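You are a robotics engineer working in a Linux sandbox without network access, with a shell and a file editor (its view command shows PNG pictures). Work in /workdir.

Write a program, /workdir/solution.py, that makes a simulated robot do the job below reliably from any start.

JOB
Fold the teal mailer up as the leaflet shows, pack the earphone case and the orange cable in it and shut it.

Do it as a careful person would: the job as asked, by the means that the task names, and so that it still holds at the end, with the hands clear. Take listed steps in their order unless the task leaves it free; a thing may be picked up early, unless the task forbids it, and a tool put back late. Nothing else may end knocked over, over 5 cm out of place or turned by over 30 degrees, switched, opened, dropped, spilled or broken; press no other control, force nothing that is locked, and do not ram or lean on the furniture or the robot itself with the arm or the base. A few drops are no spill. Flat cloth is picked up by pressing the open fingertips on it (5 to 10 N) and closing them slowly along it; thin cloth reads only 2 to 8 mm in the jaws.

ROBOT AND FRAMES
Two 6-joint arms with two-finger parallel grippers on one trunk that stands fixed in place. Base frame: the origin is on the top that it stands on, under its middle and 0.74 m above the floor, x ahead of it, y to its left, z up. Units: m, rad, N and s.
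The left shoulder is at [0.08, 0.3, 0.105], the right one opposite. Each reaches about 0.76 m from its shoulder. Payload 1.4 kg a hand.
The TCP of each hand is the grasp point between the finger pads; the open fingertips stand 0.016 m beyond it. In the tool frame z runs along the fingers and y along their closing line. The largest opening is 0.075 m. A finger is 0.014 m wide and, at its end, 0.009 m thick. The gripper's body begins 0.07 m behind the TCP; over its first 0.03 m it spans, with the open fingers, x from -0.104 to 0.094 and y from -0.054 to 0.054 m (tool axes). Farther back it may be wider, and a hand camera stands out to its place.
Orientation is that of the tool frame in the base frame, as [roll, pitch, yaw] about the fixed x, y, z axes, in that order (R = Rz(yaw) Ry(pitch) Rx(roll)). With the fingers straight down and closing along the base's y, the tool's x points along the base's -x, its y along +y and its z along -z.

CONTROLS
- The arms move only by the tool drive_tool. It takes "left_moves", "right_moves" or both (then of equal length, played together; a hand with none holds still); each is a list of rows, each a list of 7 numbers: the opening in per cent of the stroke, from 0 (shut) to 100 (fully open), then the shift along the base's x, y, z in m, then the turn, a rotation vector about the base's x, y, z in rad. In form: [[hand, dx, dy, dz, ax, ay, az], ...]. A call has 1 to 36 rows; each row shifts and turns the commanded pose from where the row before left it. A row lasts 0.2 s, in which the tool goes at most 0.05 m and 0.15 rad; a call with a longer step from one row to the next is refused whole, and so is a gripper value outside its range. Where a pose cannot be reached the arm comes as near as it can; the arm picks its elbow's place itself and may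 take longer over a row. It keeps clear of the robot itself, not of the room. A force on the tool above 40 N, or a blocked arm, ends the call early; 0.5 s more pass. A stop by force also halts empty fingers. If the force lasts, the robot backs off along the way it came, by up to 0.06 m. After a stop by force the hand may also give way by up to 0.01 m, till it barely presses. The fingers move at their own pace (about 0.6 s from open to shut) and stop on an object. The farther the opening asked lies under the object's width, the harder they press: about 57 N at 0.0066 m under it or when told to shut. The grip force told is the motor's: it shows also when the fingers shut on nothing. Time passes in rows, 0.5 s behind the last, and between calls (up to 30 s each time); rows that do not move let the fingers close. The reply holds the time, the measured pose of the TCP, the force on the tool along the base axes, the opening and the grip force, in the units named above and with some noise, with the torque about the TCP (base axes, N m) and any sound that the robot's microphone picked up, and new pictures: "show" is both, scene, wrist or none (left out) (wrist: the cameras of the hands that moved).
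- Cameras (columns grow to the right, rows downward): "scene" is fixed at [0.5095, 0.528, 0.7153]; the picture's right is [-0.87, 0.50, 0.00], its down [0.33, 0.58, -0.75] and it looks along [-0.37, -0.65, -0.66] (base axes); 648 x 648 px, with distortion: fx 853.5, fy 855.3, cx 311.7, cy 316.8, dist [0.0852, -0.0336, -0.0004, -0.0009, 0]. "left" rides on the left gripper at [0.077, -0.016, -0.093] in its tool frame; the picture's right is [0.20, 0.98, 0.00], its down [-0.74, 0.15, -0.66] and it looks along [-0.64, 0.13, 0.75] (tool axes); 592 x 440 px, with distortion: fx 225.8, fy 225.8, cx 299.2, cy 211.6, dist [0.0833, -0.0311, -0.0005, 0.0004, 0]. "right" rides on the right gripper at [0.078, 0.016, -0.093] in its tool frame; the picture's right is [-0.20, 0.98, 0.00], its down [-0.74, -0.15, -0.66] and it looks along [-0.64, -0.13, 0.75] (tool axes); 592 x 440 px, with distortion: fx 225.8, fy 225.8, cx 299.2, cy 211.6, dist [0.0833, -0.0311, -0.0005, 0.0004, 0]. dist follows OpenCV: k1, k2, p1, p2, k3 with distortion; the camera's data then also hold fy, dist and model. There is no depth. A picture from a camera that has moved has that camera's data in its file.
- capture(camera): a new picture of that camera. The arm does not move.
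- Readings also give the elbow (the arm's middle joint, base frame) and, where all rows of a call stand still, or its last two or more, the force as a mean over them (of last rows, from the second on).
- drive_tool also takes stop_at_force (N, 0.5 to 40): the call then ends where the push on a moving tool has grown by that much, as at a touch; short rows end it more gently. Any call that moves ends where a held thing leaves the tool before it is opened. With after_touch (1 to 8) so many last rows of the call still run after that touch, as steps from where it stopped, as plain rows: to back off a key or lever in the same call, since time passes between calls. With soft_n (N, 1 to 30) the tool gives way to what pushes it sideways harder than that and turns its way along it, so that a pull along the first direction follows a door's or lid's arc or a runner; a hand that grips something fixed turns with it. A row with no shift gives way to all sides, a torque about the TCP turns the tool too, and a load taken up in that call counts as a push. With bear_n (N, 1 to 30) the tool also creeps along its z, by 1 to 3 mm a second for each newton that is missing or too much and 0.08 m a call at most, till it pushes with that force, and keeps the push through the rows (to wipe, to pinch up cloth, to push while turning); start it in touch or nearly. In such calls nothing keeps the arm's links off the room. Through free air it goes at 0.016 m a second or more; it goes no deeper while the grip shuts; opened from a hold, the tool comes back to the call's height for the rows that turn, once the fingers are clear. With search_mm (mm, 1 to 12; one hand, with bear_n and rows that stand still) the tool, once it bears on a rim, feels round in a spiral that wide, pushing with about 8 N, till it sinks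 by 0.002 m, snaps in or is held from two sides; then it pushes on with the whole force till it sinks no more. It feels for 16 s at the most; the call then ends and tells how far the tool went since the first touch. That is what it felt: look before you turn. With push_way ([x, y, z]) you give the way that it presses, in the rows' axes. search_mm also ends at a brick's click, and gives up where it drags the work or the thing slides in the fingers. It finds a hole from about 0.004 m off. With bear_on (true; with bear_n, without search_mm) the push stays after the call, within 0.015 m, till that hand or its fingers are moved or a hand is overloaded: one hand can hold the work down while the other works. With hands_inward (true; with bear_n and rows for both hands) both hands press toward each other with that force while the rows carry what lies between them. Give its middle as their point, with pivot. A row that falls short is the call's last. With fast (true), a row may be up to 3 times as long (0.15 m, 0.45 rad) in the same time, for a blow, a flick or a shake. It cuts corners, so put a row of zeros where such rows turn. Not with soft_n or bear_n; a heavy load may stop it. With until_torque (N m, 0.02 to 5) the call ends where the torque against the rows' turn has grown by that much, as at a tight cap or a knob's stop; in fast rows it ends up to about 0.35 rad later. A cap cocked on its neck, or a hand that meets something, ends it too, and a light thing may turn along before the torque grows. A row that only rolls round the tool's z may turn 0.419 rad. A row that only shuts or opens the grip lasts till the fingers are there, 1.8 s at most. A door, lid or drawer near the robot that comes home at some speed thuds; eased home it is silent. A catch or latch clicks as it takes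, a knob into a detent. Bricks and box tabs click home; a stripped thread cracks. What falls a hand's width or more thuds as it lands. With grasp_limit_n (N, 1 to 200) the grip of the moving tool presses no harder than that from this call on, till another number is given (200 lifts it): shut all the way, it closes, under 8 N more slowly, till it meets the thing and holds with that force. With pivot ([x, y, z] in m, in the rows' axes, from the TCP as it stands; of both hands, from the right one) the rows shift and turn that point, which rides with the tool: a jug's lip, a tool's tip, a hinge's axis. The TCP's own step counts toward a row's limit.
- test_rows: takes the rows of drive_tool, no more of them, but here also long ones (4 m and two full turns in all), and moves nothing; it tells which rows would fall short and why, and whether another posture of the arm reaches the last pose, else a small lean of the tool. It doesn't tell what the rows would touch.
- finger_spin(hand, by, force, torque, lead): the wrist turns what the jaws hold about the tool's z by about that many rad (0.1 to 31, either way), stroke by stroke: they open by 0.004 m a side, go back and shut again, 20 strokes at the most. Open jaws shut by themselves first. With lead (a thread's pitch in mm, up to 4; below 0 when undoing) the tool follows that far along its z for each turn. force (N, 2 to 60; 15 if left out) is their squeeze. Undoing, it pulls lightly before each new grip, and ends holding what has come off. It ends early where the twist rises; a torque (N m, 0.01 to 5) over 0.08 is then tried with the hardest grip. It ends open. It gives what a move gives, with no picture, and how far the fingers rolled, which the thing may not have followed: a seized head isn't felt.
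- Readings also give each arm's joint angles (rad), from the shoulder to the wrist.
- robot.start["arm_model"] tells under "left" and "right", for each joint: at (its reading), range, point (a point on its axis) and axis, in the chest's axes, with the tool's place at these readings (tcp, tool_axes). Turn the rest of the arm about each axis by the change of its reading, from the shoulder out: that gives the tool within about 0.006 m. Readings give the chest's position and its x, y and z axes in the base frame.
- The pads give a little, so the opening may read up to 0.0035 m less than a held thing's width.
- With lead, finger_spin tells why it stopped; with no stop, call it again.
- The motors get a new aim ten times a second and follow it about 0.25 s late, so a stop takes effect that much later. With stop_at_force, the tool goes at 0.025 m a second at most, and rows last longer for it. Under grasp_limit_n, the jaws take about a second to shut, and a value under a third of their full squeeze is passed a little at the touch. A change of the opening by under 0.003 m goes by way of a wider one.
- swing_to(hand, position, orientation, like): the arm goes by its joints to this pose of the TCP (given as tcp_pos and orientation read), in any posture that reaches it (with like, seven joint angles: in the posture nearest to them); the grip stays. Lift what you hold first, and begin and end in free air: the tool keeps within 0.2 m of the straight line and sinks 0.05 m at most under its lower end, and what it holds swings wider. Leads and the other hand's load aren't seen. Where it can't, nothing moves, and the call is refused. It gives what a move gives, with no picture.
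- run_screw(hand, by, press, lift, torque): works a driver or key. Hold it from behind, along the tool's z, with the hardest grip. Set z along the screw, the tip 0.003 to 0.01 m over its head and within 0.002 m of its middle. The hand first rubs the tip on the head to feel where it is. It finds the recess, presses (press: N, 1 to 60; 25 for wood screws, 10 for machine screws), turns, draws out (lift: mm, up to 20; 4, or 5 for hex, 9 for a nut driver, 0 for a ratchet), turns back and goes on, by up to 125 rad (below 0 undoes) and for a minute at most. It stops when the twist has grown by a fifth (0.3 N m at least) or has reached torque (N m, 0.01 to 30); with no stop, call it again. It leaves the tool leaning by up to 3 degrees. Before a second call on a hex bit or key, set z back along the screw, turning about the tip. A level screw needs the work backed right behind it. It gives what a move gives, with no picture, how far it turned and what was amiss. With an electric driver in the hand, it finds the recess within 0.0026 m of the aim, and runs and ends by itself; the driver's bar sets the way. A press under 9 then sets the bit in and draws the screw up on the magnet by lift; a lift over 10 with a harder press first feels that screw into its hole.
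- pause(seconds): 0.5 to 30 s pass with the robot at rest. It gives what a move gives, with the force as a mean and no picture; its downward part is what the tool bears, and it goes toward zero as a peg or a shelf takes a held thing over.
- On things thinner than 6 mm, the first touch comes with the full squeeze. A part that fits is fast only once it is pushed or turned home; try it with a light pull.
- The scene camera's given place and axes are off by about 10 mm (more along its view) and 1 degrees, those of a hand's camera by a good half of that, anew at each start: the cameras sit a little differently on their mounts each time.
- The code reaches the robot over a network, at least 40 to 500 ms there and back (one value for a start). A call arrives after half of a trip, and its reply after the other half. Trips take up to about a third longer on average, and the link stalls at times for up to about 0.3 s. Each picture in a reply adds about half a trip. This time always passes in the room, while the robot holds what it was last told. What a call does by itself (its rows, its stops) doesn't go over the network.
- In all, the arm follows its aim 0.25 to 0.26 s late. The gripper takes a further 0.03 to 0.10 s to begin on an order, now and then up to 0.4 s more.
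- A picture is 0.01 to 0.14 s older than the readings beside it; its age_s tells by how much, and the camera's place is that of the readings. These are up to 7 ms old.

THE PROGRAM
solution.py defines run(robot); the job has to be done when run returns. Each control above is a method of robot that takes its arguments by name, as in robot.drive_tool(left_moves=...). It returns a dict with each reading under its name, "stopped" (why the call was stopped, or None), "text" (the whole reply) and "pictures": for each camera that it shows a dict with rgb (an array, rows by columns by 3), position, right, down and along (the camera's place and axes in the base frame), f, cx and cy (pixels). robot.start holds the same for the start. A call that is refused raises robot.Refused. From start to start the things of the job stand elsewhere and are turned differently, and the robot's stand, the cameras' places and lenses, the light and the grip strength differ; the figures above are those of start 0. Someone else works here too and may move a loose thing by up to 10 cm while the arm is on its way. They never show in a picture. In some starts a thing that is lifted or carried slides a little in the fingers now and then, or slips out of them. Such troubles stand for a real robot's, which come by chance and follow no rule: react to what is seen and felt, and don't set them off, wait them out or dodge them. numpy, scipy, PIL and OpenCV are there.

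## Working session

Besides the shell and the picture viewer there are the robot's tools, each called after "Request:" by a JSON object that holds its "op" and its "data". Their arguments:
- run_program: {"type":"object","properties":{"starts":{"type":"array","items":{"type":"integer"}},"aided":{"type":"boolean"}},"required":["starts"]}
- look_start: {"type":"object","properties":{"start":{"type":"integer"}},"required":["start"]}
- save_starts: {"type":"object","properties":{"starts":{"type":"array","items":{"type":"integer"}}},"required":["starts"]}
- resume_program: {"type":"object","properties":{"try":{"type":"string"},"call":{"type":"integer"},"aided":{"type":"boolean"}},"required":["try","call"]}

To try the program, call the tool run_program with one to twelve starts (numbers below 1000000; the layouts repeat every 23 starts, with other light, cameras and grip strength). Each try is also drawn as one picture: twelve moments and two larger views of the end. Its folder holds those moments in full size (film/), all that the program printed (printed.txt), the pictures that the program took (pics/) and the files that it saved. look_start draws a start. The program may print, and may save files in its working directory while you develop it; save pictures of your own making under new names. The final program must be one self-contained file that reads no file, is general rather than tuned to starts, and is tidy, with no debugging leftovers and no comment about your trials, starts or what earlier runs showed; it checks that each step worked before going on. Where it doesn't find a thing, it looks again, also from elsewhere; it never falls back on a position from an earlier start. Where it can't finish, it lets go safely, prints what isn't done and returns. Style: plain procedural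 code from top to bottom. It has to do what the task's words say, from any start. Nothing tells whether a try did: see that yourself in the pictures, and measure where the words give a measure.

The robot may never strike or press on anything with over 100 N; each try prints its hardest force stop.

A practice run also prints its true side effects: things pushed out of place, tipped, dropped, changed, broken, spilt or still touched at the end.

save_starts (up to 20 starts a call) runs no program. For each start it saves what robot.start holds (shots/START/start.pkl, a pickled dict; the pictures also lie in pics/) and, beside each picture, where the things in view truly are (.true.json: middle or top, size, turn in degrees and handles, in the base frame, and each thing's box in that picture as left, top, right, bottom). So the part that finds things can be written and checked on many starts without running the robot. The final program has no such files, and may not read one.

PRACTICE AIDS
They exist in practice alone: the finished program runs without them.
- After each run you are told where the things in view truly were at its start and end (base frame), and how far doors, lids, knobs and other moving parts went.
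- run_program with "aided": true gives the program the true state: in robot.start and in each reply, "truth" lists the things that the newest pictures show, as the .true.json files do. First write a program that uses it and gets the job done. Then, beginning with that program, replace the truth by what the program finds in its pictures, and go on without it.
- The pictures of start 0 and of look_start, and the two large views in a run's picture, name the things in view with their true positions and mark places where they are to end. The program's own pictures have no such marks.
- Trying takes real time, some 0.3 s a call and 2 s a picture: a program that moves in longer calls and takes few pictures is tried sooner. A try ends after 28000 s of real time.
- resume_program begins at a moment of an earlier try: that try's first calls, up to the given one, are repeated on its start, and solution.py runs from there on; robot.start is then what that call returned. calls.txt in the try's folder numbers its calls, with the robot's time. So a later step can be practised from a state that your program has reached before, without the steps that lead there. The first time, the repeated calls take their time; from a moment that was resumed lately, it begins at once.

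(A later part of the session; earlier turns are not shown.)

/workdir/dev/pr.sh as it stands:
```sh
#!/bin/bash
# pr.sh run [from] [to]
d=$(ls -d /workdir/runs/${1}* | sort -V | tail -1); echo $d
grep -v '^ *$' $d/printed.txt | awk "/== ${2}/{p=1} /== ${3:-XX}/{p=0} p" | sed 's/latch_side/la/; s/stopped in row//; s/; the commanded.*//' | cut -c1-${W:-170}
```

```bash
cd /workdir; W=200 dev/pr.sh 087_start23 earsR | sed -n 18,120p
```

```text
[151] nudge_back:10 r(-30,-215,100) e(-1,-1,0) w0 | 323,27,1  
[152] release_front:1 l(43,128,98) e(3,0,-2) w30 | 323,27,1  
[153] fold_ears:12 l(21,163,123) e(2,0,-2) w74 r(29,-168,125) e(0,-2,0) w75 | 323,27,1  
[157] LOOK fold_ears:13 323,27,1 B=92 EBl=102 EBr=102 EFl=94 EFr=94 F=85 Wr=11 || off 1,0,0  [0.89]
== sideL 157 t325
[158] grip_front:3 r(60,-47,26) e(0,-2,4) w3 | 321,25,3  
[162] LOOK grip_front:5 321,25,3 B=92 EBr=102 EFl=94 EFr=94 F=85 L=3 Wr=11 || off 1,-1,-1  [0.87]
[163] carry:6 l(9,218,99) e(0,1,-1) w0 r(61,-48,26) e(3,2,4) w3 | 318,21,2  
[167] LOOK raise_side:14 318,21,2 B=91 EBr=102 EFl=94 EFr=94 F=86 L=3 Wr=11 || off 0,-1,0  [0.9]
[168] raise_side:18 l(23,202,13) e(1,1,-2) w0 r(60,-51,32) e(0,-2,2) w3 | 315,18,4 tilt9 Or=9
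[169] raise_side:19 r(59,-50,22) e(0,-3,0) w3 | 316,20,4 tilt3 B=91 Cl=6 F=88 Il=6 Ol=12 Or=1
[170] raise_side:20 l(10,141,92) e(3,1,-4) w0 | 316,19,4 tilt2 Ol=60
[171] carry:6 l(6,141,93) e(2,-1,-3) w0 r(60,-46,26) e(1,-3,4) w3 | 295,22,13  F=85 Ol=62
[175] LOOK raise_side:22 295,22,13 B=91 Cl=6 EBl=102 EBr=102 EFl=94 EFr=94 F=85 Il=5 Ol=62 || off 0,-1,1  [0.85]
[176] raise_side:24 l(4,122,77) e(0,1,-4) w75 r(58,-49,21) e(0,-18,-1) w3 | 297,5,15  B=79 Cl=5 Il=4 Ol=84 Wl=4
[177] raise_side:26 l(3,85,63) e(3,-2,-1) w61 | 297,5,15  Cl=50 EFl=99 Il=12 Ol=91
[178] la:6 l(3,82,54) e(5,-4,-1) w59 t34 g0 sum175.0 | 296,5,15  Cl=72
[179] release_front:1 r(41,-116,99) e(1,-1,-1) w30 | 296,5,15  EFl=97 Il=10
[180] la:8 r(22,-150,125) e(3,0,0) w75 t-0 g0 sumnan | 296,5,15  
[184] LOOK la:9 296,5,15 B=79 Cl=74 EBl=102 EBr=102 EFl=97 EFr=94 F=86 Il=10 L=2 Ol=91 Wl=4 Wr=11 || off 0,-1,0 B=9 Il=12 Wl=-31 Wr=-23 [0.65]
   STOP  8 (left hand): the held thing left the tool
[186] la:10 l(1,80,33) e(5,-4,-3) w33 t3 g0 sum234.2 | 290,-4,16  Cl=68 EBl=89 EFl=89 F=80 Il=78 Ol=88
[187] la:13 l(0,83,32) e(7,-7,0) w23 t-3 g4 sum250.8 | 290,-3,15  Cl=62 EBl=93 EFl=93 Il=98 Ol=90
[188] la:14 l(1,90,32) e(6,-13,0) w8 t-1 g45 sum270.1 | 291,-12,15  B=81 EBl=90 EFl=90 Il=118
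[189] la:16 l(0,90,34) e(8,-28,1) w8 t-4 g47 sum270.1 | 295,-23,14 tilt1 
[190] la:17 l(-1,91,36) e(7,-42,2) w9 t-6 g52 sum270.1 | 297,-33,14 tilt1 
[191] la:19 l(0,91,28) e(8,-38,-4) w10 t-3 g10 sum270.0 | 297,-34,14  
[192] la:20 l(1,91,32) e(5,-15,0) w9 t-1 g12 sum270.1 | 288,-16,14 tilt1 
[193] la:24 l(-1,98,71) e(1,2,-5) w38 t8 g0 sum167.7 | 290,-15,5  Cl=43 EBl=88 EFl=87 Il=70 Ol=55
[194] la:27 l(0,186,122) e(0,1,-3) w75 t-0 g0 sum164.3 | 290,-15,5  Ol=52
[198] LOOK la:28 290,-15,5 B=81 Cl=43 EBl=88 EBr=102 EFl=87 EFr=93 F=81 Il=70 Ol=52 Wl=4 Wr=11 || off 1,0,0 Cl=24 EFl=-11 Il=55 Ol=42 Wl=-12 Wr=-64 [0.64]
[199] press_side:8 l(5,88,66) e(4,1,0) w0 | 290,-15,5  Il=75
[200] press_side:10 l(-1,89,79) e(-1,2,-1) w0 | 290,-15,5  EBl=89 EFl=88 Il=70
[201] press_side:8 l(4,87,64) e(4,1,-2) w0 | 290,-15,5  EBl=92 EFl=91 Il=76
[202] press_side:10 l(0,88,77) e(0,1,-3) w0 | 290,-15,5  EBl=93 EFl=93 F=82 Il=70
[203] press_side:8 l(23,85,64) e(2,-2,-2) w0 | 290,-15,5  EBl=96 EFl=95 Il=76
[204] press_side:10 l(20,86,78) e(-2,0,-2) w0 | 289,-15,5  EBl=98 Il=70
[205] press_side:8 l(-7,88,64) e(3,1,-2) w0 | 289,-15,5  Cl=44 EFl=97 Il=75
[206] press_side:10 l(-11,87,79) e(0,1,-1) w0 | 289,-15,5  Cl=43 EBl=100 EFl=96 Il=70
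[207] press_side:12 l(22,167,122) e(0,2,-3) w75 | 289,-15,5  
Trouble in rolling the left wall: the side wall's tabs have not clicked
[208] withdraw:16 l(23,186,205) e(1,2,-5) w75 | 289,-15,5  
[209] withdraw:16 r(55,-140,209) e(-1,1,-3) w75 | 289,-15,5  
[210] withdraw:19 l(24,211,202) e(1,1,-3) w75 | 289,-15,5  
[211] withdraw:19 r(41,-210,205) e(-1,1,-4) w75 | 289,-15,5  
[212] withdraw:20 l(-4,308,139) e(0,2,-1) w75 r(-51,-272,142) e(1,0,2) w75 | 289,-15,5  
[217] regroup:7 l(17,168,122) e(-1,3,-3) w75 r(20,-165,125) e(-1,0,0) w75 | 289,-15,5  
[221] LOOK regroup:8 289,-15,5 B=82 Cl=43 EBl=100 EBr=102 EFl=96 EFr=93 F=83 Il=70 Ol=51 Wl=4 Wr=11 || off 0,0,0 Cl=52 EFl=-11 Il=67 Ol=56 [0.84]
[222] grip_front:3 r(60,-43,22) e(-1,0,0) w2 | 284,-19,7  B=83 F=85
[226] LOOK grip_front:5 285,-18,7 B=83 Cl=43 EBl=100 EBr=102 EFl=95 EFr=93 F=85 Il=69 Ol=51 Wl=4 || off -1,-1,0 Cl=52 EFl=-11 Il=67 Ol=57 [0.73]
[227] carry:6 l(6,145,97) e(2,0,-3) w75 r(59,-45,23) e(0,-3,1) w2 | 294,21,14  
[231] LOOK gather_side:6 294,21,14 B=82 Cl=42 EBl=100 EBr=102 EFl=95 EFr=93 F=85 Il=69 Ol=51 Wl=4 || off -1,-1,0 Cl=53 EFl=-11 Il=68 Ol=52 [0.77]
[232] gather_side:7 l(-7,73,61) e(-2,8,-2) w75 r(58,-45,20) e(3,-2,-2) w2 | 295,20,14  Ol=75
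[233] la:6 l(-5,77,47) e(2,6,-8) w59 t31 g0 sum189.3 | 295,20,14  Ol=77
[234] release_front:1 r(37,-130,99) e(-1,-1,-1) w30 | 295,20,14  Ol=76
[235] la:8 r(19,-165,124) e(1,-1,-1) w75 t-0 g0 sumnan | 295,20,14  
[239] LOOK la:9 295,20,14 B=82 Cl=43 EBl=99 EFl=95 EFr=93 F=86 Il=71 L=2 Ol=76 Wl=4 Wr=11 || off 0,-1,0 Cl=28 EFl=-11 Il=-50 [0.92]
[240] la:10 l(-6,74,53) e(3,-13,17) w36 t8 g22 sum203.7 | 292,10,14  B=92 Cl=-10 EBl=131 EFl=104 Il=122 L=-2 Ol=91 Wl=-2
[241] la:13 l(-6,76,54) e(2,-19,22) w34 t4 g52 sum204.5 | 292,9,15  EBl=129 Il=125 L=-4
[242] la:14 l(-8,90,36) e(-2,-8,5) w8 t-2 g57 sum269.8 | 288,8,14  B=89 Cl=55 EBl=90 EFl=90 L=0 Wl=3
[243] la:16 l(-7,90,37) e(0,-22,5) w9 t-4 g57 sum270.0 | 290,-2,13  Cl=58 Il=121
[244] la:17 l(-9,91,36) e(1,-36,3) w10 t-8 g57 sum269.9 | 293,-13,12 tilt1 
[245] la:19 l(-7,92,30) e(3,-31,-2) w10 t-5 g14 sum270.0 | 293,-13,12  Cl=60 Il=119 L=-2
[246] la:20 l(-7,91,33) e(1,-13,1) w9 t-2 g14 sum270.0 | 287,2,11  
[247] la:24 l(-5,100,72) e(-1,3,-6) w38 t7 g0 sum169.1 | 286,1,4  Cl=27 EFl=87 Il=82 L=0 Ol=60
[248] la:27 l(1,185,123) e(0,2,-2) w75 t-0 g0 sum156.4 | 286,1,4  Il=78 Ol=52
[252] LOOK la:28 286,1,4 B=88 Cl=26 EBl=89 EBr=101 EFl=87 EFr=93 F=85 Il=78 Ol=52 Wl=3 Wr=11 || off 0,0,0 Cl=43 EFl=92 Il=30 [0.81]
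[253] press_side:8 l(2,89,64) e(3,2,-2) w0 | 286,1,4  B=87 Cl=30 Il=90
[254] press_side:10 l(-1,88,77) e(0,1,-3) w0 | 286,1,4  Cl=28 EFl=89 Il=82
[255] press_side:8 l(3,88,63) e(4,1,-3) w0 | 286,1,4  Cl=30 EFl=91 Il=91 Ol=50
[256] press_side:10 l(-2,88,79) e(-2,1,-1) w0 | 285,1,4  Cl=28 Il=82
[257] press_side:8 l(19,87,63) e(0,0,-3) w0 | 286,1,4  Cl=30 Il=91 Ol=48
[258] press_side:10 l(16,87,77) e(-3,-1,-3) w0 | 286,1,4  Il=85
[259] press_side:8 l(-7,89,63) e(2,1,-3) w0 | 284,1,5  B=86 Il=92
[260] press_side:10 l(-10,89,77) e(-1,2,-3) w0 | 284,1,5  EBl=92 Il=84
[261] press_side:12 l(24,166,123) e(0,1,-2) w75 | 284,1,5  Cl=26 Il=78
Trouble in rolling the left wall: the side wall's tabs have not clicked
[262] withdraw:16 l(23,184,207) e(0,1,-4) w75 | 284,1,5  
[263] withdraw:16 r(56,-157,209) e(-3,1,-3) w75 | 284,1,5  
[264] withdraw:19 l(24,211,205) e(1,2,-2) w75 | 284,1,5  
[265] withdraw:19 r(40,-210,208) e(1,0,-1) w75 | 284,1,5  
[266] withdraw:20 l(-2,291,140) e(-2,1,0) w75 r(-49,-288,140) e(0,0,0) w75 | 284,1,5  
[271] regroup:7 l(18,168,124) e(-2,4,-1) w75 r(19,-170,125) e(-1,-5,0) w75 | 284,1,5  
[275] LOOK regroup:8 284,1,5 B=85 Cl=26 EBl=92 EBr=101 EFl=92 EFr=93 F=86 Il=78 Ol=48 Wl=3 Wr=11 || off 0,0,0 Cl=47 EBl=32 EFl=29 Il=30 [0.81]
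[276] grip_front:3 r(59,-44,22) e(-2,0,0) w3 | 279,-2,7  
[280] LOOK grip_front:5 279,-2,7 B=85 Cl=26 EBl=92 EBr=101 EFl=92 EFr=93 F=85 Il=78 Ol=48 Wl=3 Wr=11 || off -1,0,0 Cl=47 EBl=32 EFl=29 Il=30 [0.77]
[281] carry:6 l(2,147,97) e(0,1,-3) w75 r(60,-43,24) e(0,-1,2) w3 | 294,20,13  
[285] LOOK gather_side:6 294,20,13 B=85 Cl=26 EBl=92 EBr=101 EFr=93 F=85 Il=78 Ol=48 Wl=3 Wr=11 || off -1,0,0 Cl=47 EBl=32 Il=30 [0.77]
[286] gather_side:7 l(-7,73,61) e(-3,8,-3) w75 r(58,-46,20) e(3,-1,-2) w3 | 295,20,14  Ol=74
[287] la:6 l(-5,75,49) e(2,4,-7) w59 t32 g1 sum189.2 | 295,20,14  Il=83 Ol=79
[288] release_front:1 r(40,-125,100) e(1,0,0) w30 | 295,15,14  Cl=29 Il=86 Ol=72
[289] la:8 r(19,-160,123) e(1,0,-2) w74 t0 g0 sumnan | 295,15,14  
[293] LOOK la:9 295,15,14 B=85 Cl=29 EBl=92 EFl=92 EFr=93 F=86 Il=86 Ol=71 Wl=3 Wr=11 || off 1,0,0 Cl=44 EBl=32 EFl=29 Il=-63 [0.92]
[294] la:10 l(-7,76,53) e(5,-10,17) w36 t7 g13 sum204.4 | 295,7,14  B=92 Cl=-6 EBl=124 Il=122 L=-2 Ol=89 Wl=-3
[295] la:13 l(-7,77,53) e(2,-21,21) w34 t5 g52 sum205.5 | 293,1,14  Cl=-13 EBl=122 Il=128
[296] la:14 l(-7,89,42) e(0,-11,10) w8 t-1 g57 sum267.4 | 291,2,14  B=90 Cl=50 EBl=90 EBr=101 Il=126 Ol=91 Wl=2
[297] la:16 l(-7,91,41) e(0,-18,8) w9 t-6 g57 sum270.0 | 290,-3,13  Cl=58 Il=122 L=-0
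[298] la:17 l(-6,92,40) e(-1,-24,6) w11 t-11 g57 sum269.9 | 289,-6,13  
[299] la:19 l(-8,92,34) e(-3,-20,2) w11 t-7 g14 sum269.9 | 289,-6,13  Cl=60 Il=120
[300] la:20 l(-7,91,36) e(-4,-9,4) w9 t-2 g15 sum270.0 | 285,1,13  
[301] la:24 l(-6,98,76) e(-1,3,-5) w38 t7 g0 sum164.8 | 285,3,6  Cl=26 EFl=87 Il=82 Ol=57
[302] la:27 l(8,179,123) e(-1,2,-2) w75 t-0 g0 sum156.3 | 285,3,6  B=88 Il=79 Ol=52
[306] LOOK la:28 285,3,6 B=88 Cl=25 EBl=89 EBr=101 EFl=87 EFr=92 F=85 Il=79 Ol=52 Wl=2 Wr=11 || off -1,1,1 Cl=81 Il=68 Ol=52 [0.85]
```

```bash
cd /workdir; for s in 24 26 27 30 35 38 39 43; do W=200 dev/pr.sh 087_start$s sideL centre | grep -E "flatten|LOOK raise_side|la:10|la:14" | cut -c1-150; done
```

```text
[156] LOOK raise_side:14 321,20,2 B=90 EBr=102 EFl=90 EFr=93 F=86 Wr=18 || off -1,0,0 Wr=-9 [0.85]
[164] LOOK raise_side:22 301,20,13 B=90 Cl=6 EBl=98 EBr=102 EFl=90 EFr=93 F=85 Il=5 Ol=61 || off -2,1,0  [0.88]
[174] la:10 l(-6,78,34) e(6,-6,-1) w33 t4 g1 sum229.8 | 301,14,15  Cl=98 EBl=94 EFl=90 Il=42
[176] la:14 l(-5,90,34) e(4,-13,2) w8 t-1 g53 sum270.4 | 299,6,15  Cl=70 EBl=90 Il=110
[203] LOOK raise_side:14 316,-15,-2 B=88 Cl=86 EFl=90 EFr=92 F=86 Il=93 Ol=90 Wr=17 || off 0,-1,0  [0.87]
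[204] flatten_wing:7 r(-66,-117,120) e(-2,1,-1) w0 | 316,-16,-2  B=84 Wr=-2
[206] flatten_wing:9 r(0,-218,101) e(1,2,1) w0 | 316,-16,-2  Wr=6
[210] LOOK raise_side:17 316,-16,-2 B=84 Cl=86 EFl=90 EFr=92 F=85 Il=93 Ol=90 Wr=6 || off 0,-1,0  [0.86]
[218] LOOK raise_side:22 297,-19,-14 B=84 Cl=86 Cr=6 EBl=90 EBr=102 EFl=90 F=86 Il=93 Ir=5 Ol=90 Or=63 Wr=6 || off -1,-1,0  [0.81]
[228] la:10 r(-4,-84,35) e(6,7,0) w31 t4 g0 sum234.1 | 304,-6,-21  Cr=90 EBr=93 Ir=54
[230] la:14 r(-7,-94,33) e(3,13,1) w9 t-2 g19 sum270.4 | 297,2,-16  Cr=69 EBr=90 F=84 Ir=111
[169] LOOK raise_side:14 319,19,1 B=92 EBr=102 EFl=96 EFr=95 F=85 Wr=15 || off 0,0,1  [0.91]
[177] LOOK raise_side:22 298,22,13 B=91 Cl=6 EBl=102 EBr=102 EFl=96 EFr=95 F=84 Il=5 Ol=62 || off -2,-2,0  [0.84]
[187] la:10 l(-5,79,34) e(6,-7,-2) w36 t4 g0 sum228.3 | 299,12,17  B=89 Cl=95 EBl=93 EFl=91 Il=44 Ol=89
[189] la:14 l(-6,90,34) e(5,-14,2) w8 t-1 g36 sum270.4 | 296,3,14  Cl=70 Il=110
[216] LOOK raise_side:14 316,-16,-2 B=86 Cl=86 EBl=90 EFl=90 EFr=94 F=85 Il=93 Ol=90 Wr=15 || off 1,-1,0  [0.83]
[217] flatten_wing:7 r(-65,-119,121) e(-3,1,0) w0 | 315,-17,-2  B=84 L=-3 Wr=-4
[219] flatten_wing:9 r(-1,-219,101) e(-4,1,1) w0 | 316,-17,-2  Wr=4
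[223] LOOK raise_side:17 316,-17,-2 B=84 Cl=86 EBl=90 EFl=90 EFr=94 F=85 Il=93 Ol=90 Wr=4 || off 1,-1,0  [0.83]
[231] LOOK raise_side:22 298,-20,-14 B=84 Cl=86 Cr=6 EBl=90 EBr=102 EFl=90 F=86 Il=93 Ir=5 Ol=90 Or=63 Wr=4 || off 0,-1,0  [0.88]
[241] la:10 r(-5,-84,34) e(4,3,-1) w31 t3 g0 sum233.6 | 297,-10,-16  Cr=90 EBr=92 EFr=92 Ir=54
[243] la:14 r(-6,-93,34) e(2,11,2) w9 t-1 g34 sum270.3 | 297,-3,-16  Cr=66 EBr=90 Ir=114
[168] LOOK raise_side:14 326,13,2 B=91 EBr=102 EFl=90 EFr=87 F=86 Wr=9 || off -1,0,0  [0.88]
[176] LOOK raise_side:22 301,19,14 B=91 Cl=6 EBl=102 EBr=102 EFl=90 EFr=87 F=85 Il=5 Ol=61 || off -2,0,0  [0.87]
[186] la:10 l(-9,82,34) e(2,-4,-2) w30 t3 g11 sum238.7 | 299,7,17  B=89 Cl=98 EBl=93 Il=52
[188] la:14 l(-10,91,36) e(-3,-13,4) w9 t-1 g27 sum270.4 | 296,-1,17  B=87 Cl=71 Il=109 L=-1
[215] LOOK raise_side:14 311,-22,-1 B=87 Cl=86 EBr=101 EFl=90 EFr=87 F=86 Il=94 Ol=90 Wr=9 || off 1,0,0  [0.87]
[216] flatten_wing:7 r(-63,-119,121) e(-1,0,0) w0 | 311,-22,-1  B=85 L=-3 Wr=-2
[218] flatten_wing:9 r(-1,-220,101) e(-1,0,1) w0 | 311,-22,-1  Wr=4
[222] LOOK raise_side:17 311,-22,-1 B=85 Cl=86 EBr=101 EFl=90 EFr=87 F=85 Il=94 L=-2 Ol=90 Wr=4 || off 1,0,0  [0.86]
[230] LOOK raise_side:22 292,-26,-12 B=85 Cl=86 Cr=5 EBl=90 EBr=101 EFl=90 EFr=87 F=85 Il=94 Ir=5 Ol=90 Or=64 Wr=4 || off 0,1,-1  [0.81]
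[240] la:10 r(-7,-80,33) e(6,3,-3) w33 t4 g0 sum232.4 | 292,-20,-14  Cr=93 EBr=92 EFr=92 Ir=50 L=-1
[242] la:14 r(-7,-91,32) e(5,11,1) w9 t-1 g25 sum270.4 | 291,-11,-13  Cr=69 EBr=90 EFr=90 F=84 Ir=111
[196] LOOK raise_side:14 322,19,1 B=91 EBr=102 EFl=90 EFr=93 F=86 Wr=12 || off 0,1,1  [0.92]
[204] LOOK raise_side:22 298,23,13 B=90 Cl=6 EBl=102 EBr=102 EFl=90 EFr=93 F=85 Il=5 Ol=62 || off -2,0,0  [0.87]
[214] la:10 l(-5,79,34) e(8,-4,-2) w33 t4 g1 sum231.9 | 296,18,14  B=88 Cl=97 EBl=93 EFl=90 Il=45
[216] la:14 l(-5,91,33) e(5,-10,1) w9 t-1 g25 sum270.4 | 292,9,13  B=86 Cl=68 Il=112
[243] LOOK raise_side:14 318,-14,-2 B=86 Cl=85 EFl=90 EFr=92 F=86 Il=94 Ol=90 Wr=12 || off 0,-1,1  [0.88]
[244] flatten_wing:7 r(-67,-118,121) e(-4,2,0) w0 | 317,-15,-2  B=84 L=-3 Wr=-6
[246] flatten_wing:9 r(2,-217,101) e(-1,2,1) w0 | 317,-15,-2  L=-2 Wr=2
[250] LOOK raise_side:17 317,-15,-2 B=84 Cl=85 EFl=90 EFr=92 F=86 Il=94 L=-2 Ol=90 Wr=2 || off 1,-1,0  [0.84]
[258] LOOK raise_side:22 298,-22,-14 B=84 Cl=85 Cr=6 EBl=90 EBr=102 EFl=90 EFr=92 F=86 Il=94 Ir=5 Ol=90 Or=63 Wr=2 || off 0,1,0  [0.83]
[268] la:10 r(-6,-81,33) e(4,5,-3) w33 t4 g0 sum231.3 | 295,-9,-15  Cr=90 EBr=90 EFr=91 Ir=53 Or=89
[270] la:14 r(-8,-91,32) e(2,13,0) w8 t-1 g53 sum270.4 | 296,-1,-15  Cr=68 EBr=90 Ir=112
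[297] LOOK raise_side:14 322,17,2 B=91 EBr=102 EFl=90 EFr=93 F=86 Wr=12 || off -1,0,0  [0.92]
[305] LOOK raise_side:22 297,22,13 B=91 Cl=6 EBl=102 EBr=102 EFl=90 EFr=93 F=85 Il=5 Ol=62 || off -1,0,1  [0.9]
[315] la:10 l(-8,80,31) e(5,-5,-4) w33 t4 g0 sum233.9 | 297,14,15  B=89 Cl=98 EBl=93 EFl=90 Il=46
[317] la:14 l(-8,92,33) e(4,-14,1) w9 t-1 g43 sum270.3 | 297,4,15  Cl=69 EBl=90 Il=111
[344] LOOK raise_side:14 319,-16,-1 B=88 Cl=90 EFl=90 EFr=92 F=85 Il=89 Ol=90 Wr=12 || off 1,-1,0  [0.89]
[345] flatten_wing:7 r(-64,-117,122) e(-2,2,2) w0 | 318,-17,-1  B=84 Wr=-2
[347] flatten_wing:9 r(0,-219,102) e(-2,1,2) w0 | 318,-17,-1  Wr=5
[351] LOOK raise_side:17 318,-17,-1 B=84 Cl=90 EFl=90 EFr=92 F=85 Il=90 L=-2 Ol=90 Wr=5 || off 1,-1,0  [0.88]
[359] LOOK raise_side:22 296,-22,-13 B=84 Cl=90 Cr=6 EBl=89 EBr=102 EFl=90 F=86 Il=90 Ir=5 Ol=90 Or=63 Wr=5 || off 0,0,0  [0.82]
[369] la:10 r(-5,-80,33) e(5,4,-2) w31 t3 g1 sum234.3 | 294,-14,-14  Cr=92 EBr=89 EFr=89 Ir=53 Or=88
[371] la:14 r(-5,-92,34) e(5,13,3) w9 t-1 g20 sum270.3 | 295,-4,-14  Cr=68 Ir=112 Or=90
[155] LOOK raise_side:14 324,17,2 B=92 EBr=102 EFl=93 EFr=94 F=86 || off -1,0,0  [0.83]
[163] LOOK raise_side:22 298,20,14 B=92 Cl=6 EBl=102 EBr=102 EFl=93 EFr=94 F=86 Il=5 Ol=63 Wr=9 || off 0,1,0 Wl=10 [0.8]
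[173] la:10 l(-7,80,34) e(5,-8,-1) w33 t4 g1 sum231.5 | 300,9,16  B=91 Cl=98 EBl=96 EFl=92 Il=43 L=-4
[175] la:14 l(-6,91,35) e(2,-17,3) w8 t-1 g57 sum270.4 | 299,-1,16  Cl=70 EBl=90 EFl=90 Il=110
[202] LOOK raise_side:14 316,-20,-1 B=88 Cl=86 EFl=90 EFr=93 F=85 Il=93 Ol=90 Wr=9 || off 0,-1,0  [0.82]
[203] flatten_wing:7 r(-64,-120,121) e(-4,0,0) w0 | 315,-20,-1  B=85 Wr=-2
[205] flatten_wing:9 r(-2,-221,100) e(-2,0,0) w0 | 315,-20,-1  Wr=4
[209] LOOK raise_side:17 315,-20,-1 B=84 Cl=86 EBl=89 EFl=90 EFr=93 F=85 Il=93 Ol=90 Wr=4 || off -1,-2,0  [0.83]
[217] LOOK raise_side:22 296,-23,-13 B=85 Cl=86 Cr=6 EBl=90 EBr=101 EFl=90 EFr=93 F=86 Il=93 Ir=5 Ol=90 Or=62 Wr=4 || off 1,1,0  [0.82]
[227] la:10 r(-4,-80,32) e(5,4,-3) w34 t3 g1 sum229.8 | 295,-15,-15  Cr=93 EBr=90 EFr=90 Ir=48 Or=88
[229] la:14 r(-5,-91,31) e(3,13,0) w9 t-1 g25 sum270.3 | 294,-5,-14  Cr=68 Ir=112 Or=90
[167] LOOK raise_side:14 326,17,2 B=91 EBr=102 EFl=93 EFr=94 F=86 Wr=12 || off 0,0,0  [0.86]
[175] LOOK raise_side:22 300,21,13 B=91 Cl=6 EBl=102 EBr=102 EFl=93 EFr=94 F=86 Il=5 Ol=61 || off -1,0,1  [0.85]
[185] la:10 l(-5,80,32) e(7,-3,-3) w34 t3 g0 sum232.2 | 300,15,15  B=89 Cl=97 EBl=92 EFl=91 Il=46 Ol=89
[187] la:14 l(-6,91,34) e(4,-12,2) w8 t-1 g38 sum270.4 | 299,5,14  B=86 Cl=69 EBl=90 Il=111
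[214] LOOK raise_side:14 317,-17,-2 B=86 Cl=88 EFl=90 EFr=93 F=86 Il=92 Ol=90 Wr=12 || off 2,-1,0 Wl=-8 [0.85]
[215] flatten_wing:7 r(-64,-119,122) e(-1,1,1) w0 | 317,-17,-2  B=84 L=-4 Wr=-4
[217] flatten_wing:9 r(4,-219,100) e(0,1,0) w0 | 317,-17,-2  L=-2 Wr=4
[221] LOOK raise_side:17 317,-17,-2 B=84 Cl=88 EFl=90 EFr=93 F=86 Il=92 L=-2 Ol=90 Wr=4 || off 1,-1,0  [0.86]
[229] LOOK raise_side:22 297,-20,-13 B=84 Cl=88 Cr=6 EBl=90 EBr=102 EFl=90 EFr=93 F=86 Il=92 Ir=5 Ol=90 Or=63 Wr=4 || off 0,0,0 Ir=9 [0.77]
[239] la:10 r(-4,-80,33) e(7,4,-2) w34 t3 g1 sum231.6 | 296,-12,-14  Cr=91 EBr=92 EFr=92 Ir=52
[241] la:14 r(-5,-93,33) e(5,13,2) w8 t-1 g58 sum270.4 | 295,-1,-13  Cr=69 EBr=90 EFr=90 Ir=111
[171] LOOK raise_side:14 320,15,2 B=92 EBr=102 EFl=94 EFr=94 F=86 Wr=9 || off 1,0,1  [0.91]
[179] LOOK raise_side:22 296,20,14 B=92 Cl=6 EBl=102 EBr=102 EFl=94 EFr=93 F=85 Il=5 Ol=62 || off -1,-1,1 Cl=10 [0.91]
[189] la:10 l(-5,80,35) e(6,-7,-1) w31 t4 g1 sum234.6 | 298,10,21  B=90 Cl=98 EBl=94 EFl=93 F=87 Il=46
[191] la:14 l(-8,90,34) e(5,-16,2) w8 t-0 g38 sum270.0 | 295,0,17  Cl=69 EBl=90 EFl=90 Il=111 L=-1
[218] LOOK raise_side:14 316,-20,-1 B=89 Cl=88 EFl=90 EFr=93 F=85 Il=91 Ol=90 Wr=9 || off 2,0,0  [0.89]
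[219] flatten_wing:7 r(-65,-118,122) e(-5,1,1) w0 | 316,-20,-1  B=84 L=-3 Wr=-2
[221] flatten_wing:9 r(-1,-219,101) e(-3,1,1) w0 | 316,-20,-1  L=-2 Wr=4
[225] LOOK raise_side:17 316,-20,-1 B=84 Cl=88 EBr=102 EFl=89 EFr=93 F=85 Il=92 L=-2 Ol=90 Wr=4 || off 2,0,0  [0.86]
[233] LOOK raise_side:22 296,-23,-13 B=84 Cl=88 Cr=5 EBl=90 EBr=102 EFl=90 EFr=93 F=85 Il=92 Ir=5 Ol=90 Or=62 Wr=4 || off 2,1,0  [0.83]
[243] la:10 r(-4,-80,34) e(4,4,-2) w33 t4 g0 sum230.7 | 294,-14,-15  Cr=90 EBr=92 EFr=92 Ir=51 Or=89
[245] la:14 r(-5,-91,32) e(1,11,1) w8 t-1 g27 sum270.4 | 292,-7,-14  Cr=69 Ir=111
```

```bash
cd /workdir; W=200 dev/pr.sh 087_start35 find back | cut -c1-170 | head -75; for s in 23 24 26 27 30 32 38 39 43; do echo $s; W=200 dev/pr.sh 087_start$s edge back | grep -E "drag|carry" | cut -c1-150; done
```

```text
/workdir/runs/087_start35
== find 0 t0
[1] find_blank:2 l(-35,352,150) e(2,2,0) w75 r(74,-219,149) e(1,0,-1) w75 | 220,-61,-11  
[6] calibrate:3 l(2,146,111) e(0,2,1) w75 r(64,-171,111) e(0,-1,1) w75 | 220,-61,-11  
[10] calibrate:3 l(15,137,90) e(0,1,0) w75 r(71,-158,91) e(0,0,1) w75 | 220,-61,-11  
[14] calibrate:3 l(2,94,101) e(0,1,1) w75 r(44,-123,99) e(0,0,-1) w75 | 220,-61,-11  
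FIT 0.98
CAL [221.1 -58.3 -10.1] [220. -61. -11.] edge 367.0 [-1.1  0.5  0.7  0.6  0.6 -0.7] [ 0.1 -0.7  0.1 -0.6 -1.9 -0.1] [17.8  1.9  0.8 -0.3 -0.4 -0.2]
== park 17 t17
   SPOT earphone case [195.5 232.8  74.7   0.9] ('193,229,10', 75)
   SPOT earphone case [195.5 232.8  74.7   0.9] ('193,229,10', 75)
[19] pick_up:5 l(-74,282,71) e(2,0,1) w75 | 221,-58,-10  
   SPOT earphone case [194.8 230.9  75.1   0.9] ('193,229,10', 75)
[22] pick_up:12 l(-76,282,5) e(1,2,1) w75 | 221,-58,-10  
[23] pick_up:13 l(-77,281,5) e(0,1,1) w45 | 221,-58,-10  
[24] pick_up:14 l(-77,282,68) e(0,2,-2) w45 | 221,-58,-10  
[25] put_down:1 l(-51,351,5) e(0,1,2) w45 | 221,-58,-10  
[26] put_down:2 l(-53,351,68) e(-2,1,-2) w75 | 221,-58,-10  
   SPOT earphone case [235.8 294.3 100.3   0.9] ('234,291,10', 101)
== edge 28 t37
[29] drag:7 l(82,169,71) e(0,1,1) w0 r(81,-167,72) e(-1,1,2) w0 | 221,-58,-10  
[33] LOOK drag:8 221,-58,-10  || off -2,-1,0  [0.92]
[34] drag:11 l(86,136,-2) e(1,1,2) w0 r(83,-149,1) e(-2,-20,5) w0 | 216,-61,-10  
[35] carry:6 l(206,178,-3) e(0,-1,1) w0 r(203,-86,-3) e(1,-1,1) w0 | 223,-18,1  
[36] drag:13 l(207,218,55) e(-1,1,-5) w0 r(202,-123,57) e(1,0,-3) w0 | 223,-18,1  
[37] drag:14 l(128,220,109) e(3,2,-1) w75 r(122,-121,109) e(3,1,-1) w75 | 223,-18,1  
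[41] LOOK drag:15 223,-18,1  || off 1,1,0  [0.92]
[42] drag:7 l(84,170,72) e(1,0,2) w0 r(83,-165,71) e(0,2,1) w0 | 223,-18,1  
[46] LOOK drag:8 223,-18,1  || off -1,0,0  [0.92]
[47] drag:11 l(81,150,-3) e(-1,10,1) w0 r(86,-147,2) e(0,-22,6) w0 | 221,-24,0  
[48] carry:6 l(89,151,-4) e(-4,14,0) w0 r(87,-146,-3) e(-7,-19,1) w0 | 334,27,0  EFl=3 EFr=-4 F=-2
[49] drag:13 l(93,174,55) e(-1,1,-5) w0 r(89,-170,56) e(0,-3,-4) w0 | 336,28,1  EFr=-1
[50] drag:14 l(13,175,109) e(1,1,-1) w75 r(9,-168,109) e(3,-2,-1) w75 | 336,28,1  
[54] LOOK drag:15 336,28,1 F=-2 || off 2,1,0  [0.96]
[55] drag:7 l(85,167,70) e(0,-1,0) w0 r(82,-166,71) e(0,2,1) w0 | 336,28,1  
[59] LOOK drag:8 336,28,1 F=-2 || off -1,2,0  [0.93]
[60] drag:11 l(93,115,-3) e(1,0,1) w0 r(78,-149,-3) e(2,0,1) w0 | 331,42,4  EFl=1
[61] carry:6 l(104,111,-3) e(0,-1,1) w0 r(86,-149,-2) e(0,2,2) w0 | 331,44,4  
[62] drag:13 l(107,128,54) e(-2,-1,-6) w0 r(62,-207,56) e(0,2,-4) w0 | 337,60,8  EFl=-2
[63] drag:14 l(29,141,108) e(2,1,-2) w75 r(-15,-197,110) e(4,0,0) w75 | 337,60,8  
[67] LOOK drag:15 337,60,8 EFl=-2 F=-2 || off 2,1,-1  [0.95]
[68] drag:7 l(85,166,70) e(-1,-1,0) w0 r(81,-166,71) e(-1,2,1) w0 | 337,60,8  
[72] LOOK drag:8 337,60,8 EFl=-2 F=-2 || off 0,3,0  [0.93]
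[73] drag:11 l(83,116,-4) e(1,-1,0) w0 r(81,-148,-1) e(1,-1,3) w0 | 336,78,8  
[74] carry:6 l(102,73,-4) e(0,0,0) w0 r(65,-187,-6) e(-1,1,-2) w0 | 336,78,8  
[75] drag:13 l(105,99,55) e(0,-2,-5) w0 r(58,-235,57) e(0,1,-3) w0 | 337,88,8  
[76] drag:14 l(26,113,108) e(2,1,-2) w75 r(-21,-225,109) e(2,0,-1) w75 | 337,88,8  
[80] LOOK drag:15 337,88,8 F=-2 || off 2,0,0  [0.95]
Trouble in laying the mailer at the table's edge: the mailer does not come to the table's edge
[81] withdraw:16 l(27,124,193) e(0,0,-4) w75 | 337,88,8  
[82] withdraw:16 r(-23,-234,196) e(-1,1,-3) w75 | 337,88,8  
[83] withdraw:19 l(27,210,191) e(0,0,-2) w75 | 337,88,8  
[84] withdraw:19 r(-22,-234,197) e(1,0,2) w75 | 337,88,8  
[85] withdraw:20 l(-50,211,139) e(-2,0,-1) w75 r(-128,-362,142) e(0,1,2) w75 | 337,88,8  
[90] regroup:7 l(18,166,124) e(-2,2,-1) w75 r(19,-168,125) e(0,-2,0) w75 | 337,88,8  
[94] LOOK regroup:8 337,88,8 F=-2 || off 2,1,0  [0.95]
[95] drag:7 l(83,167,69) e(0,-2,-1) w0 r(85,-166,72) e(0,1,2) w0 | 337,88,8  
[99] LOOK drag:8 337,88,8 F=-2 || off -1,3,0  [0.92]
[100] drag:11 l(79,117,-5) e(-1,0,-1) w0 r(82,-148,-1) e(1,-1,3) w0 | 335,106,8  
[101] carry:6 l(99,47,-4) e(0,1,0) w0 r(62,-215,-6) e(-1,0,-2) w0 | 336,105,8  
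[102] drag:13 l(100,66,53) e(-2,-1,-7) w0 r(48,-269,56) e(0,0,-4) w0 | 337,121,9  
[103] drag:14 l(22,81,106) e(1,2,-4) w75 r(-30,-257,110) e(3,-1,0) w75 | 337,121,9  
[107] LOOK drag:15 337,121,9 EFr=-2 F=-2 || off 2,0,0  [0.95]
[108] drag:7 l(85,166,70) e(0,0,0) w0 r(81,-170,73) e(-1,-1,3) w0 | 337,121,9  
[112] LOOK drag:8 337,121,9 EFr=-2 F=-2 || off -1,3,0  [0.92]
[113] drag:11 l(79,120,-5) e(-1,0,-1) w0 r(79,-147,-2) e(0,-3,2) w0 | 337,136,9  
[114] carry:6 l(94,25,-5) e(0,1,-1) w0 r(60,-237,-6) e(-2,0,-2) w0 | 337,129,7  
[115] drag:13 l(95,43,54) e(-1,-1,-6) w0 r(42,-291,56) e(-1,0,-4) w0 | 339,144,9  
[116] drag:14 l(16,58,106) e(1,1,-4) w75 r(-35,-279,110) e(3,0,0) w75 | 339,144,9  
[120] LOOK drag:15 339,144,9 F=-2 || off 2,0,0  [0.95]
[121] drag:7 l(82,166,68) e(-1,-1,-2) w0 r(81,-171,72) e(-3,-3,2) w0 | 339,144,9  
[125] LOOK drag:8 339,144,9 F=-2 || off -1,3,1  [0.91]
[126] drag:11 l(78,126,-6) e(-1,1,-2) w0 r(88,-142,2) e(7,-3,6) w0 | 339,155,9  EFr=-8
[127] carry:6 l(80,103,-5) e(-1,2,-1) w0 r(108,-163,-5) e(-1,-1,-1) w0 | 336,73,-6  EFr=0
[128] drag:13 l(83,107,51) e(-2,-1,-9) w0 r(85,-232,58) e(1,0,-2) w0 | 343,95,0  
23
[29] drag:7 l(82,169,70) e(0,1,0) w0 r(80,-168,71) e(-2,0,1) w0 | 167,-52,20  
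[33] LOOK drag:8 167,-52,20  || off 0,-1,0  [0.93]
[34] drag:11 l(90,148,-2) e(0,30,2) w0 r(78,-149,-3) e(-2,-3,1) w0 | 160,-43,22  
[35] carry:6 l(92,145,-4) e(-1,12,0) w0 r(81,-148,-2) e(-4,-16,2) w0 | 330,29,2  
[36] drag:13 l(94,170,55) e(0,0,-5) w0 r(81,-173,57) e(-1,-4,-3) w0 | 331,29,2  EFr=-2
[37] drag:14 l(13,173,110) e(2,0,0) w75 r(3,-167,109) e(3,-1,-1) w75 | 331,29,2  
[41] LOOK drag:15 331,29,2 EFr=-2 || off 0,-1,0  [0.92]
24
[18] drag:7 l(81,168,70) e(-1,0,0) w0 r(82,-168,69) e(0,0,-1) w0 | 212,89,-31  
[22] LOOK drag:8 212,89,-31  || off 0,-1,0  [0.95]
[23] drag:11 l(83,145,-3) e(1,8,1) w0 r(86,-156,-3) e(-1,-29,1) w0 | 208,86,-32  
[24] carry:6 l(81,145,-3) e(-2,16,1) w0 r(87,-149,-4) e(-2,-14,0) w0 | 337,37,-1  EFr=2
[25] drag:13 l(81,170,56) e(-1,2,-4) w0 r(92,-175,57) e(2,-3,-3) w0 | 337,36,-1  EFr=0
[26] drag:14 l(1,168,110) e(1,1,0) w75 r(11,-175,110) e(3,-1,0) w75 | 337,36,-1  
[30] LOOK drag:15 337,36,-1  || off 0,0,0  [0.94]
26
[32] drag:7 l(90,167,69) e(1,3,-1) w0 r(81,-172,69) e(-2,-1,-1) w0 | 219,-76,-4  
[36] LOOK drag:8 219,-76,-4  || off 0,0,0  [0.91]
[37] drag:11 l(82,149,-3) e(-1,16,1) w0 r(84,-149,-3) e(-1,-18,1) w0 | 217,-76,-4  
[38] carry:6 l(83,147,-4) e(-4,13,0) w0 r(85,-147,-3) e(-1,-18,1) w0 | 336,29,0  
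[39] drag:13 l(91,173,56) e(1,3,-4) w0 r(82,-171,55) e(0,-1,-5) w0 | 337,30,1  
[40] drag:14 l(9,173,109) e(1,1,-1) w74 r(2,-167,107) e(2,1,-3) w75 | 337,30,1  
[44] LOOK drag:15 337,30,1  || off 0,1,0  [0.95]
27
[31] drag:7 l(78,169,70) e(-4,1,0) w0 r(81,-169,71) e(-1,-1,1) w0 | 218,-92,-21  
[35] LOOK drag:8 218,-92,-21  || off 0,-1,0  [0.91]
[36] drag:11 l(82,149,-1) e(1,4,3) w0 r(88,-147,-1) e(-1,-29,3) w0 | 211,-102,-23  
[37] carry:6 l(84,149,-4) e(-4,13,0) w0 r(86,-145,-3) e(-1,-18,1) w0 | 345,27,0  EFr=-2
[38] drag:13 l(87,175,54) e(-1,1,-6) w0 r(90,-170,58) e(2,-4,-2) w0 | 345,28,0  
[39] drag:14 l(7,174,109) e(2,0,-1) w75 r(8,-168,111) e(3,-2,1) w75 | 345,28,0  
[43] LOOK drag:15 345,28,0  || off -1,0,0  [0.93]
30
[33] drag:7 l(83,171,69) e(1,3,-1) w0 r(80,-167,71) e(-2,1,1) w0 | 171,-111,25  
[37] LOOK drag:8 171,-111,25  || off 0,0,0  [0.95]
[38] drag:11 l(91,148,-1) e(2,33,3) w0 r(77,-148,-4) e(1,0,0) w0 | 164,-101,28  
[39] carry:6 l(93,147,-4) e(-2,13,0) w0 r(77,-147,-3) e(-2,-17,1) w0 | 338,25,3  
[40] drag:13 l(97,173,56) e(1,3,-4) w0 r(74,-172,55) e(-1,-2,-5) w0 | 339,27,3  
[41] drag:14 l(17,174,109) e(3,0,-1) w75 r(-6,-164,109) e(1,1,-1) w75 | 339,27,3  
[45] LOOK drag:15 339,27,3  || off -1,0,0  [0.93]
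[46] drag:7 l(81,166,70) e(-1,-1,0) w0 r(79,-167,71) e(0,2,1) w0 | 339,27,3  
[50] LOOK drag:8 339,27,3  || off -2,2,0  [0.96]
[51] drag:11 l(83,147,-5) e(-1,11,-1) w0 r(81,-140,-3) e(-1,-12,1) w0 | 336,25,3  EFr=-3
[52] carry:6 l(83,148,-3) e(1,8,1) w0 r(83,-126,-5) e(-2,-3,-1) w0 | 341,24,-1  EFr=-7
[53] drag:13 l(62,204,55) e(0,4,-5) w0 r(88,-139,58) e(0,0,-2) w0 | 348,7,-5  EFr=-1
[54] drag:14 l(-19,194,108) e(1,0,-2) w75 r(10,-145,110) e(3,0,0) w75 | 348,7,-5  
[58] LOOK drag:15 348,7,-5  || off -1,0,0  [0.93]
[59] drag:7 l(80,167,69) e(0,-2,-1) w0 r(83,-165,71) e(1,2,1) w0 | 348,7,-5  
[63] LOOK drag:8 348,7,-5  || off -1,2,0  [0.95]
[64] drag:11 l(81,147,-4) e(0,15,0) w0 r(80,-147,-4) e(-2,-16,0) w0 | 347,9,-5  
[65] carry:6 l(82,147,-7) e(-1,14,-3) w0 r(79,-147,-4) e(-2,-16,0) w0 | 342,30,0  EFl=-5
[66] drag:13 l(84,171,55) e(0,1,-5) w0 r(81,-172,55) e(0,-2,-5) w0 | 343,31,0  EFl=-1
[67] drag:14 l(3,173,108) e(1,2,-2) w75 r(1,-170,109) e(2,0,-1) w75 | 343,31,0  
[71] LOOK drag:15 343,31,0  || off -1,0,0  [0.93]
32
[35] drag:7 l(83,169,71) e(1,1,1) w0 r(79,-169,69) e(-3,-1,-1) w0 | 237,-165,5  
[39] LOOK drag:8 237,-165,5  || off -2,-1,0  [0.92]
[40] drag:11 l(82,150,-1) e(0,18,3) w0 r(83,-150,-2) e(2,-18,2) w0 | 236,-166,5  
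[41] carry:6 l(83,150,-4) e(-6,15,0) w0 r(85,-149,-4) e(-1,-20,0) w0 | 327,28,1  EFr=-2
[42] drag:13 l(87,172,56) e(-1,3,-4) w0 r(85,-172,54) e(0,-2,-6) w0 | 328,31,1  
[43] drag:14 l(8,172,109) e(2,2,-1) w74 r(4,-170,106) e(1,-1,-4) w75 | 328,31,1  
[47] LOOK drag:15 328,31,1  || off 1,0,0  [0.94]
38
[18] drag:7 l(81,168,71) e(-1,0,1) w0 r(83,-168,72) e(1,0,2) w0 | 250,67,30  
[22] LOOK drag:8 250,67,30  || off 0,2,0  [0.92]
[23] drag:11 l(78,150,-3) e(-4,15,1) w0 r(83,-144,-3) e(0,-16,1) w0 | 251,65,30  
[24] carry:6 l(79,147,-4) e(-3,14,0) w0 r(83,-145,-8) e(-2,-15,-4) w0 | 343,32,-1  
[25] drag:13 l(81,174,55) e(0,2,-5) w0 r(86,-171,57) e(1,-3,-3) w0 | 344,32,-1  
[26] drag:14 l(1,172,110) e(2,2,0) w75 r(5,-171,108) e(2,-2,-2) w75 | 344,32,-1  
[30] LOOK drag:15 344,32,-1  || off -1,2,1  [0.93]
39
[32] drag:7 l(82,170,70) e(0,2,0) w0 r(80,-167,71) e(-2,1,1) w0 | 193,-72,-13  
[36] LOOK drag:8 193,-72,-13  || off -1,-1,0  [0.92]
[37] drag:11 l(80,147,-4) e(-3,16,0) w0 r(80,-151,-3) e(-3,-17,1) w0 | 191,-72,-13  
[38] carry:6 l(83,148,-5) e(-4,14,-1) w0 r(78,-148,-4) e(-4,-18,0) w0 | 352,28,1  EFr=-2
[39] drag:13 l(85,173,55) e(0,2,-5) w0 r(80,-170,56) e(0,-2,-4) w0 | 354,29,1  
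[40] drag:14 l(7,173,108) e(4,1,-2) w74 r(1,-169,110) e(4,-2,0) w75 | 354,29,1  
[44] LOOK drag:15 354,29,1 EFr=-2 || off 0,-2,0  [0.94]
43
[35] drag:7 l(82,170,70) e(0,2,0) w0 r(83,-169,70) e(1,-1,0) w0 | 199,-46,-25  
[39] LOOK drag:8 199,-46,-25  || off 0,0,0  [0.93]
[40] drag:11 l(82,146,1) e(1,12,5) w0 r(79,-150,-4) e(-2,-20,0) w0 | 198,-48,-25  
[41] carry:6 l(87,146,-3) e(-3,12,1) w0 r(84,-149,-4) e(-4,-19,0) w0 | 346,29,1  EFr=-2
[42] drag:13 l(91,171,57) e(-1,2,-3) w0 r(82,-174,54) e(0,-4,-6) w0 | 348,30,2  
[43] drag:14 l(11,171,109) e(1,0,-1) w75 r(3,-169,107) e(2,0,-3) w75 | 348,30,2  
[47] LOOK drag:15 348,30,2  || off 0,-1,-1  [0.93]
```

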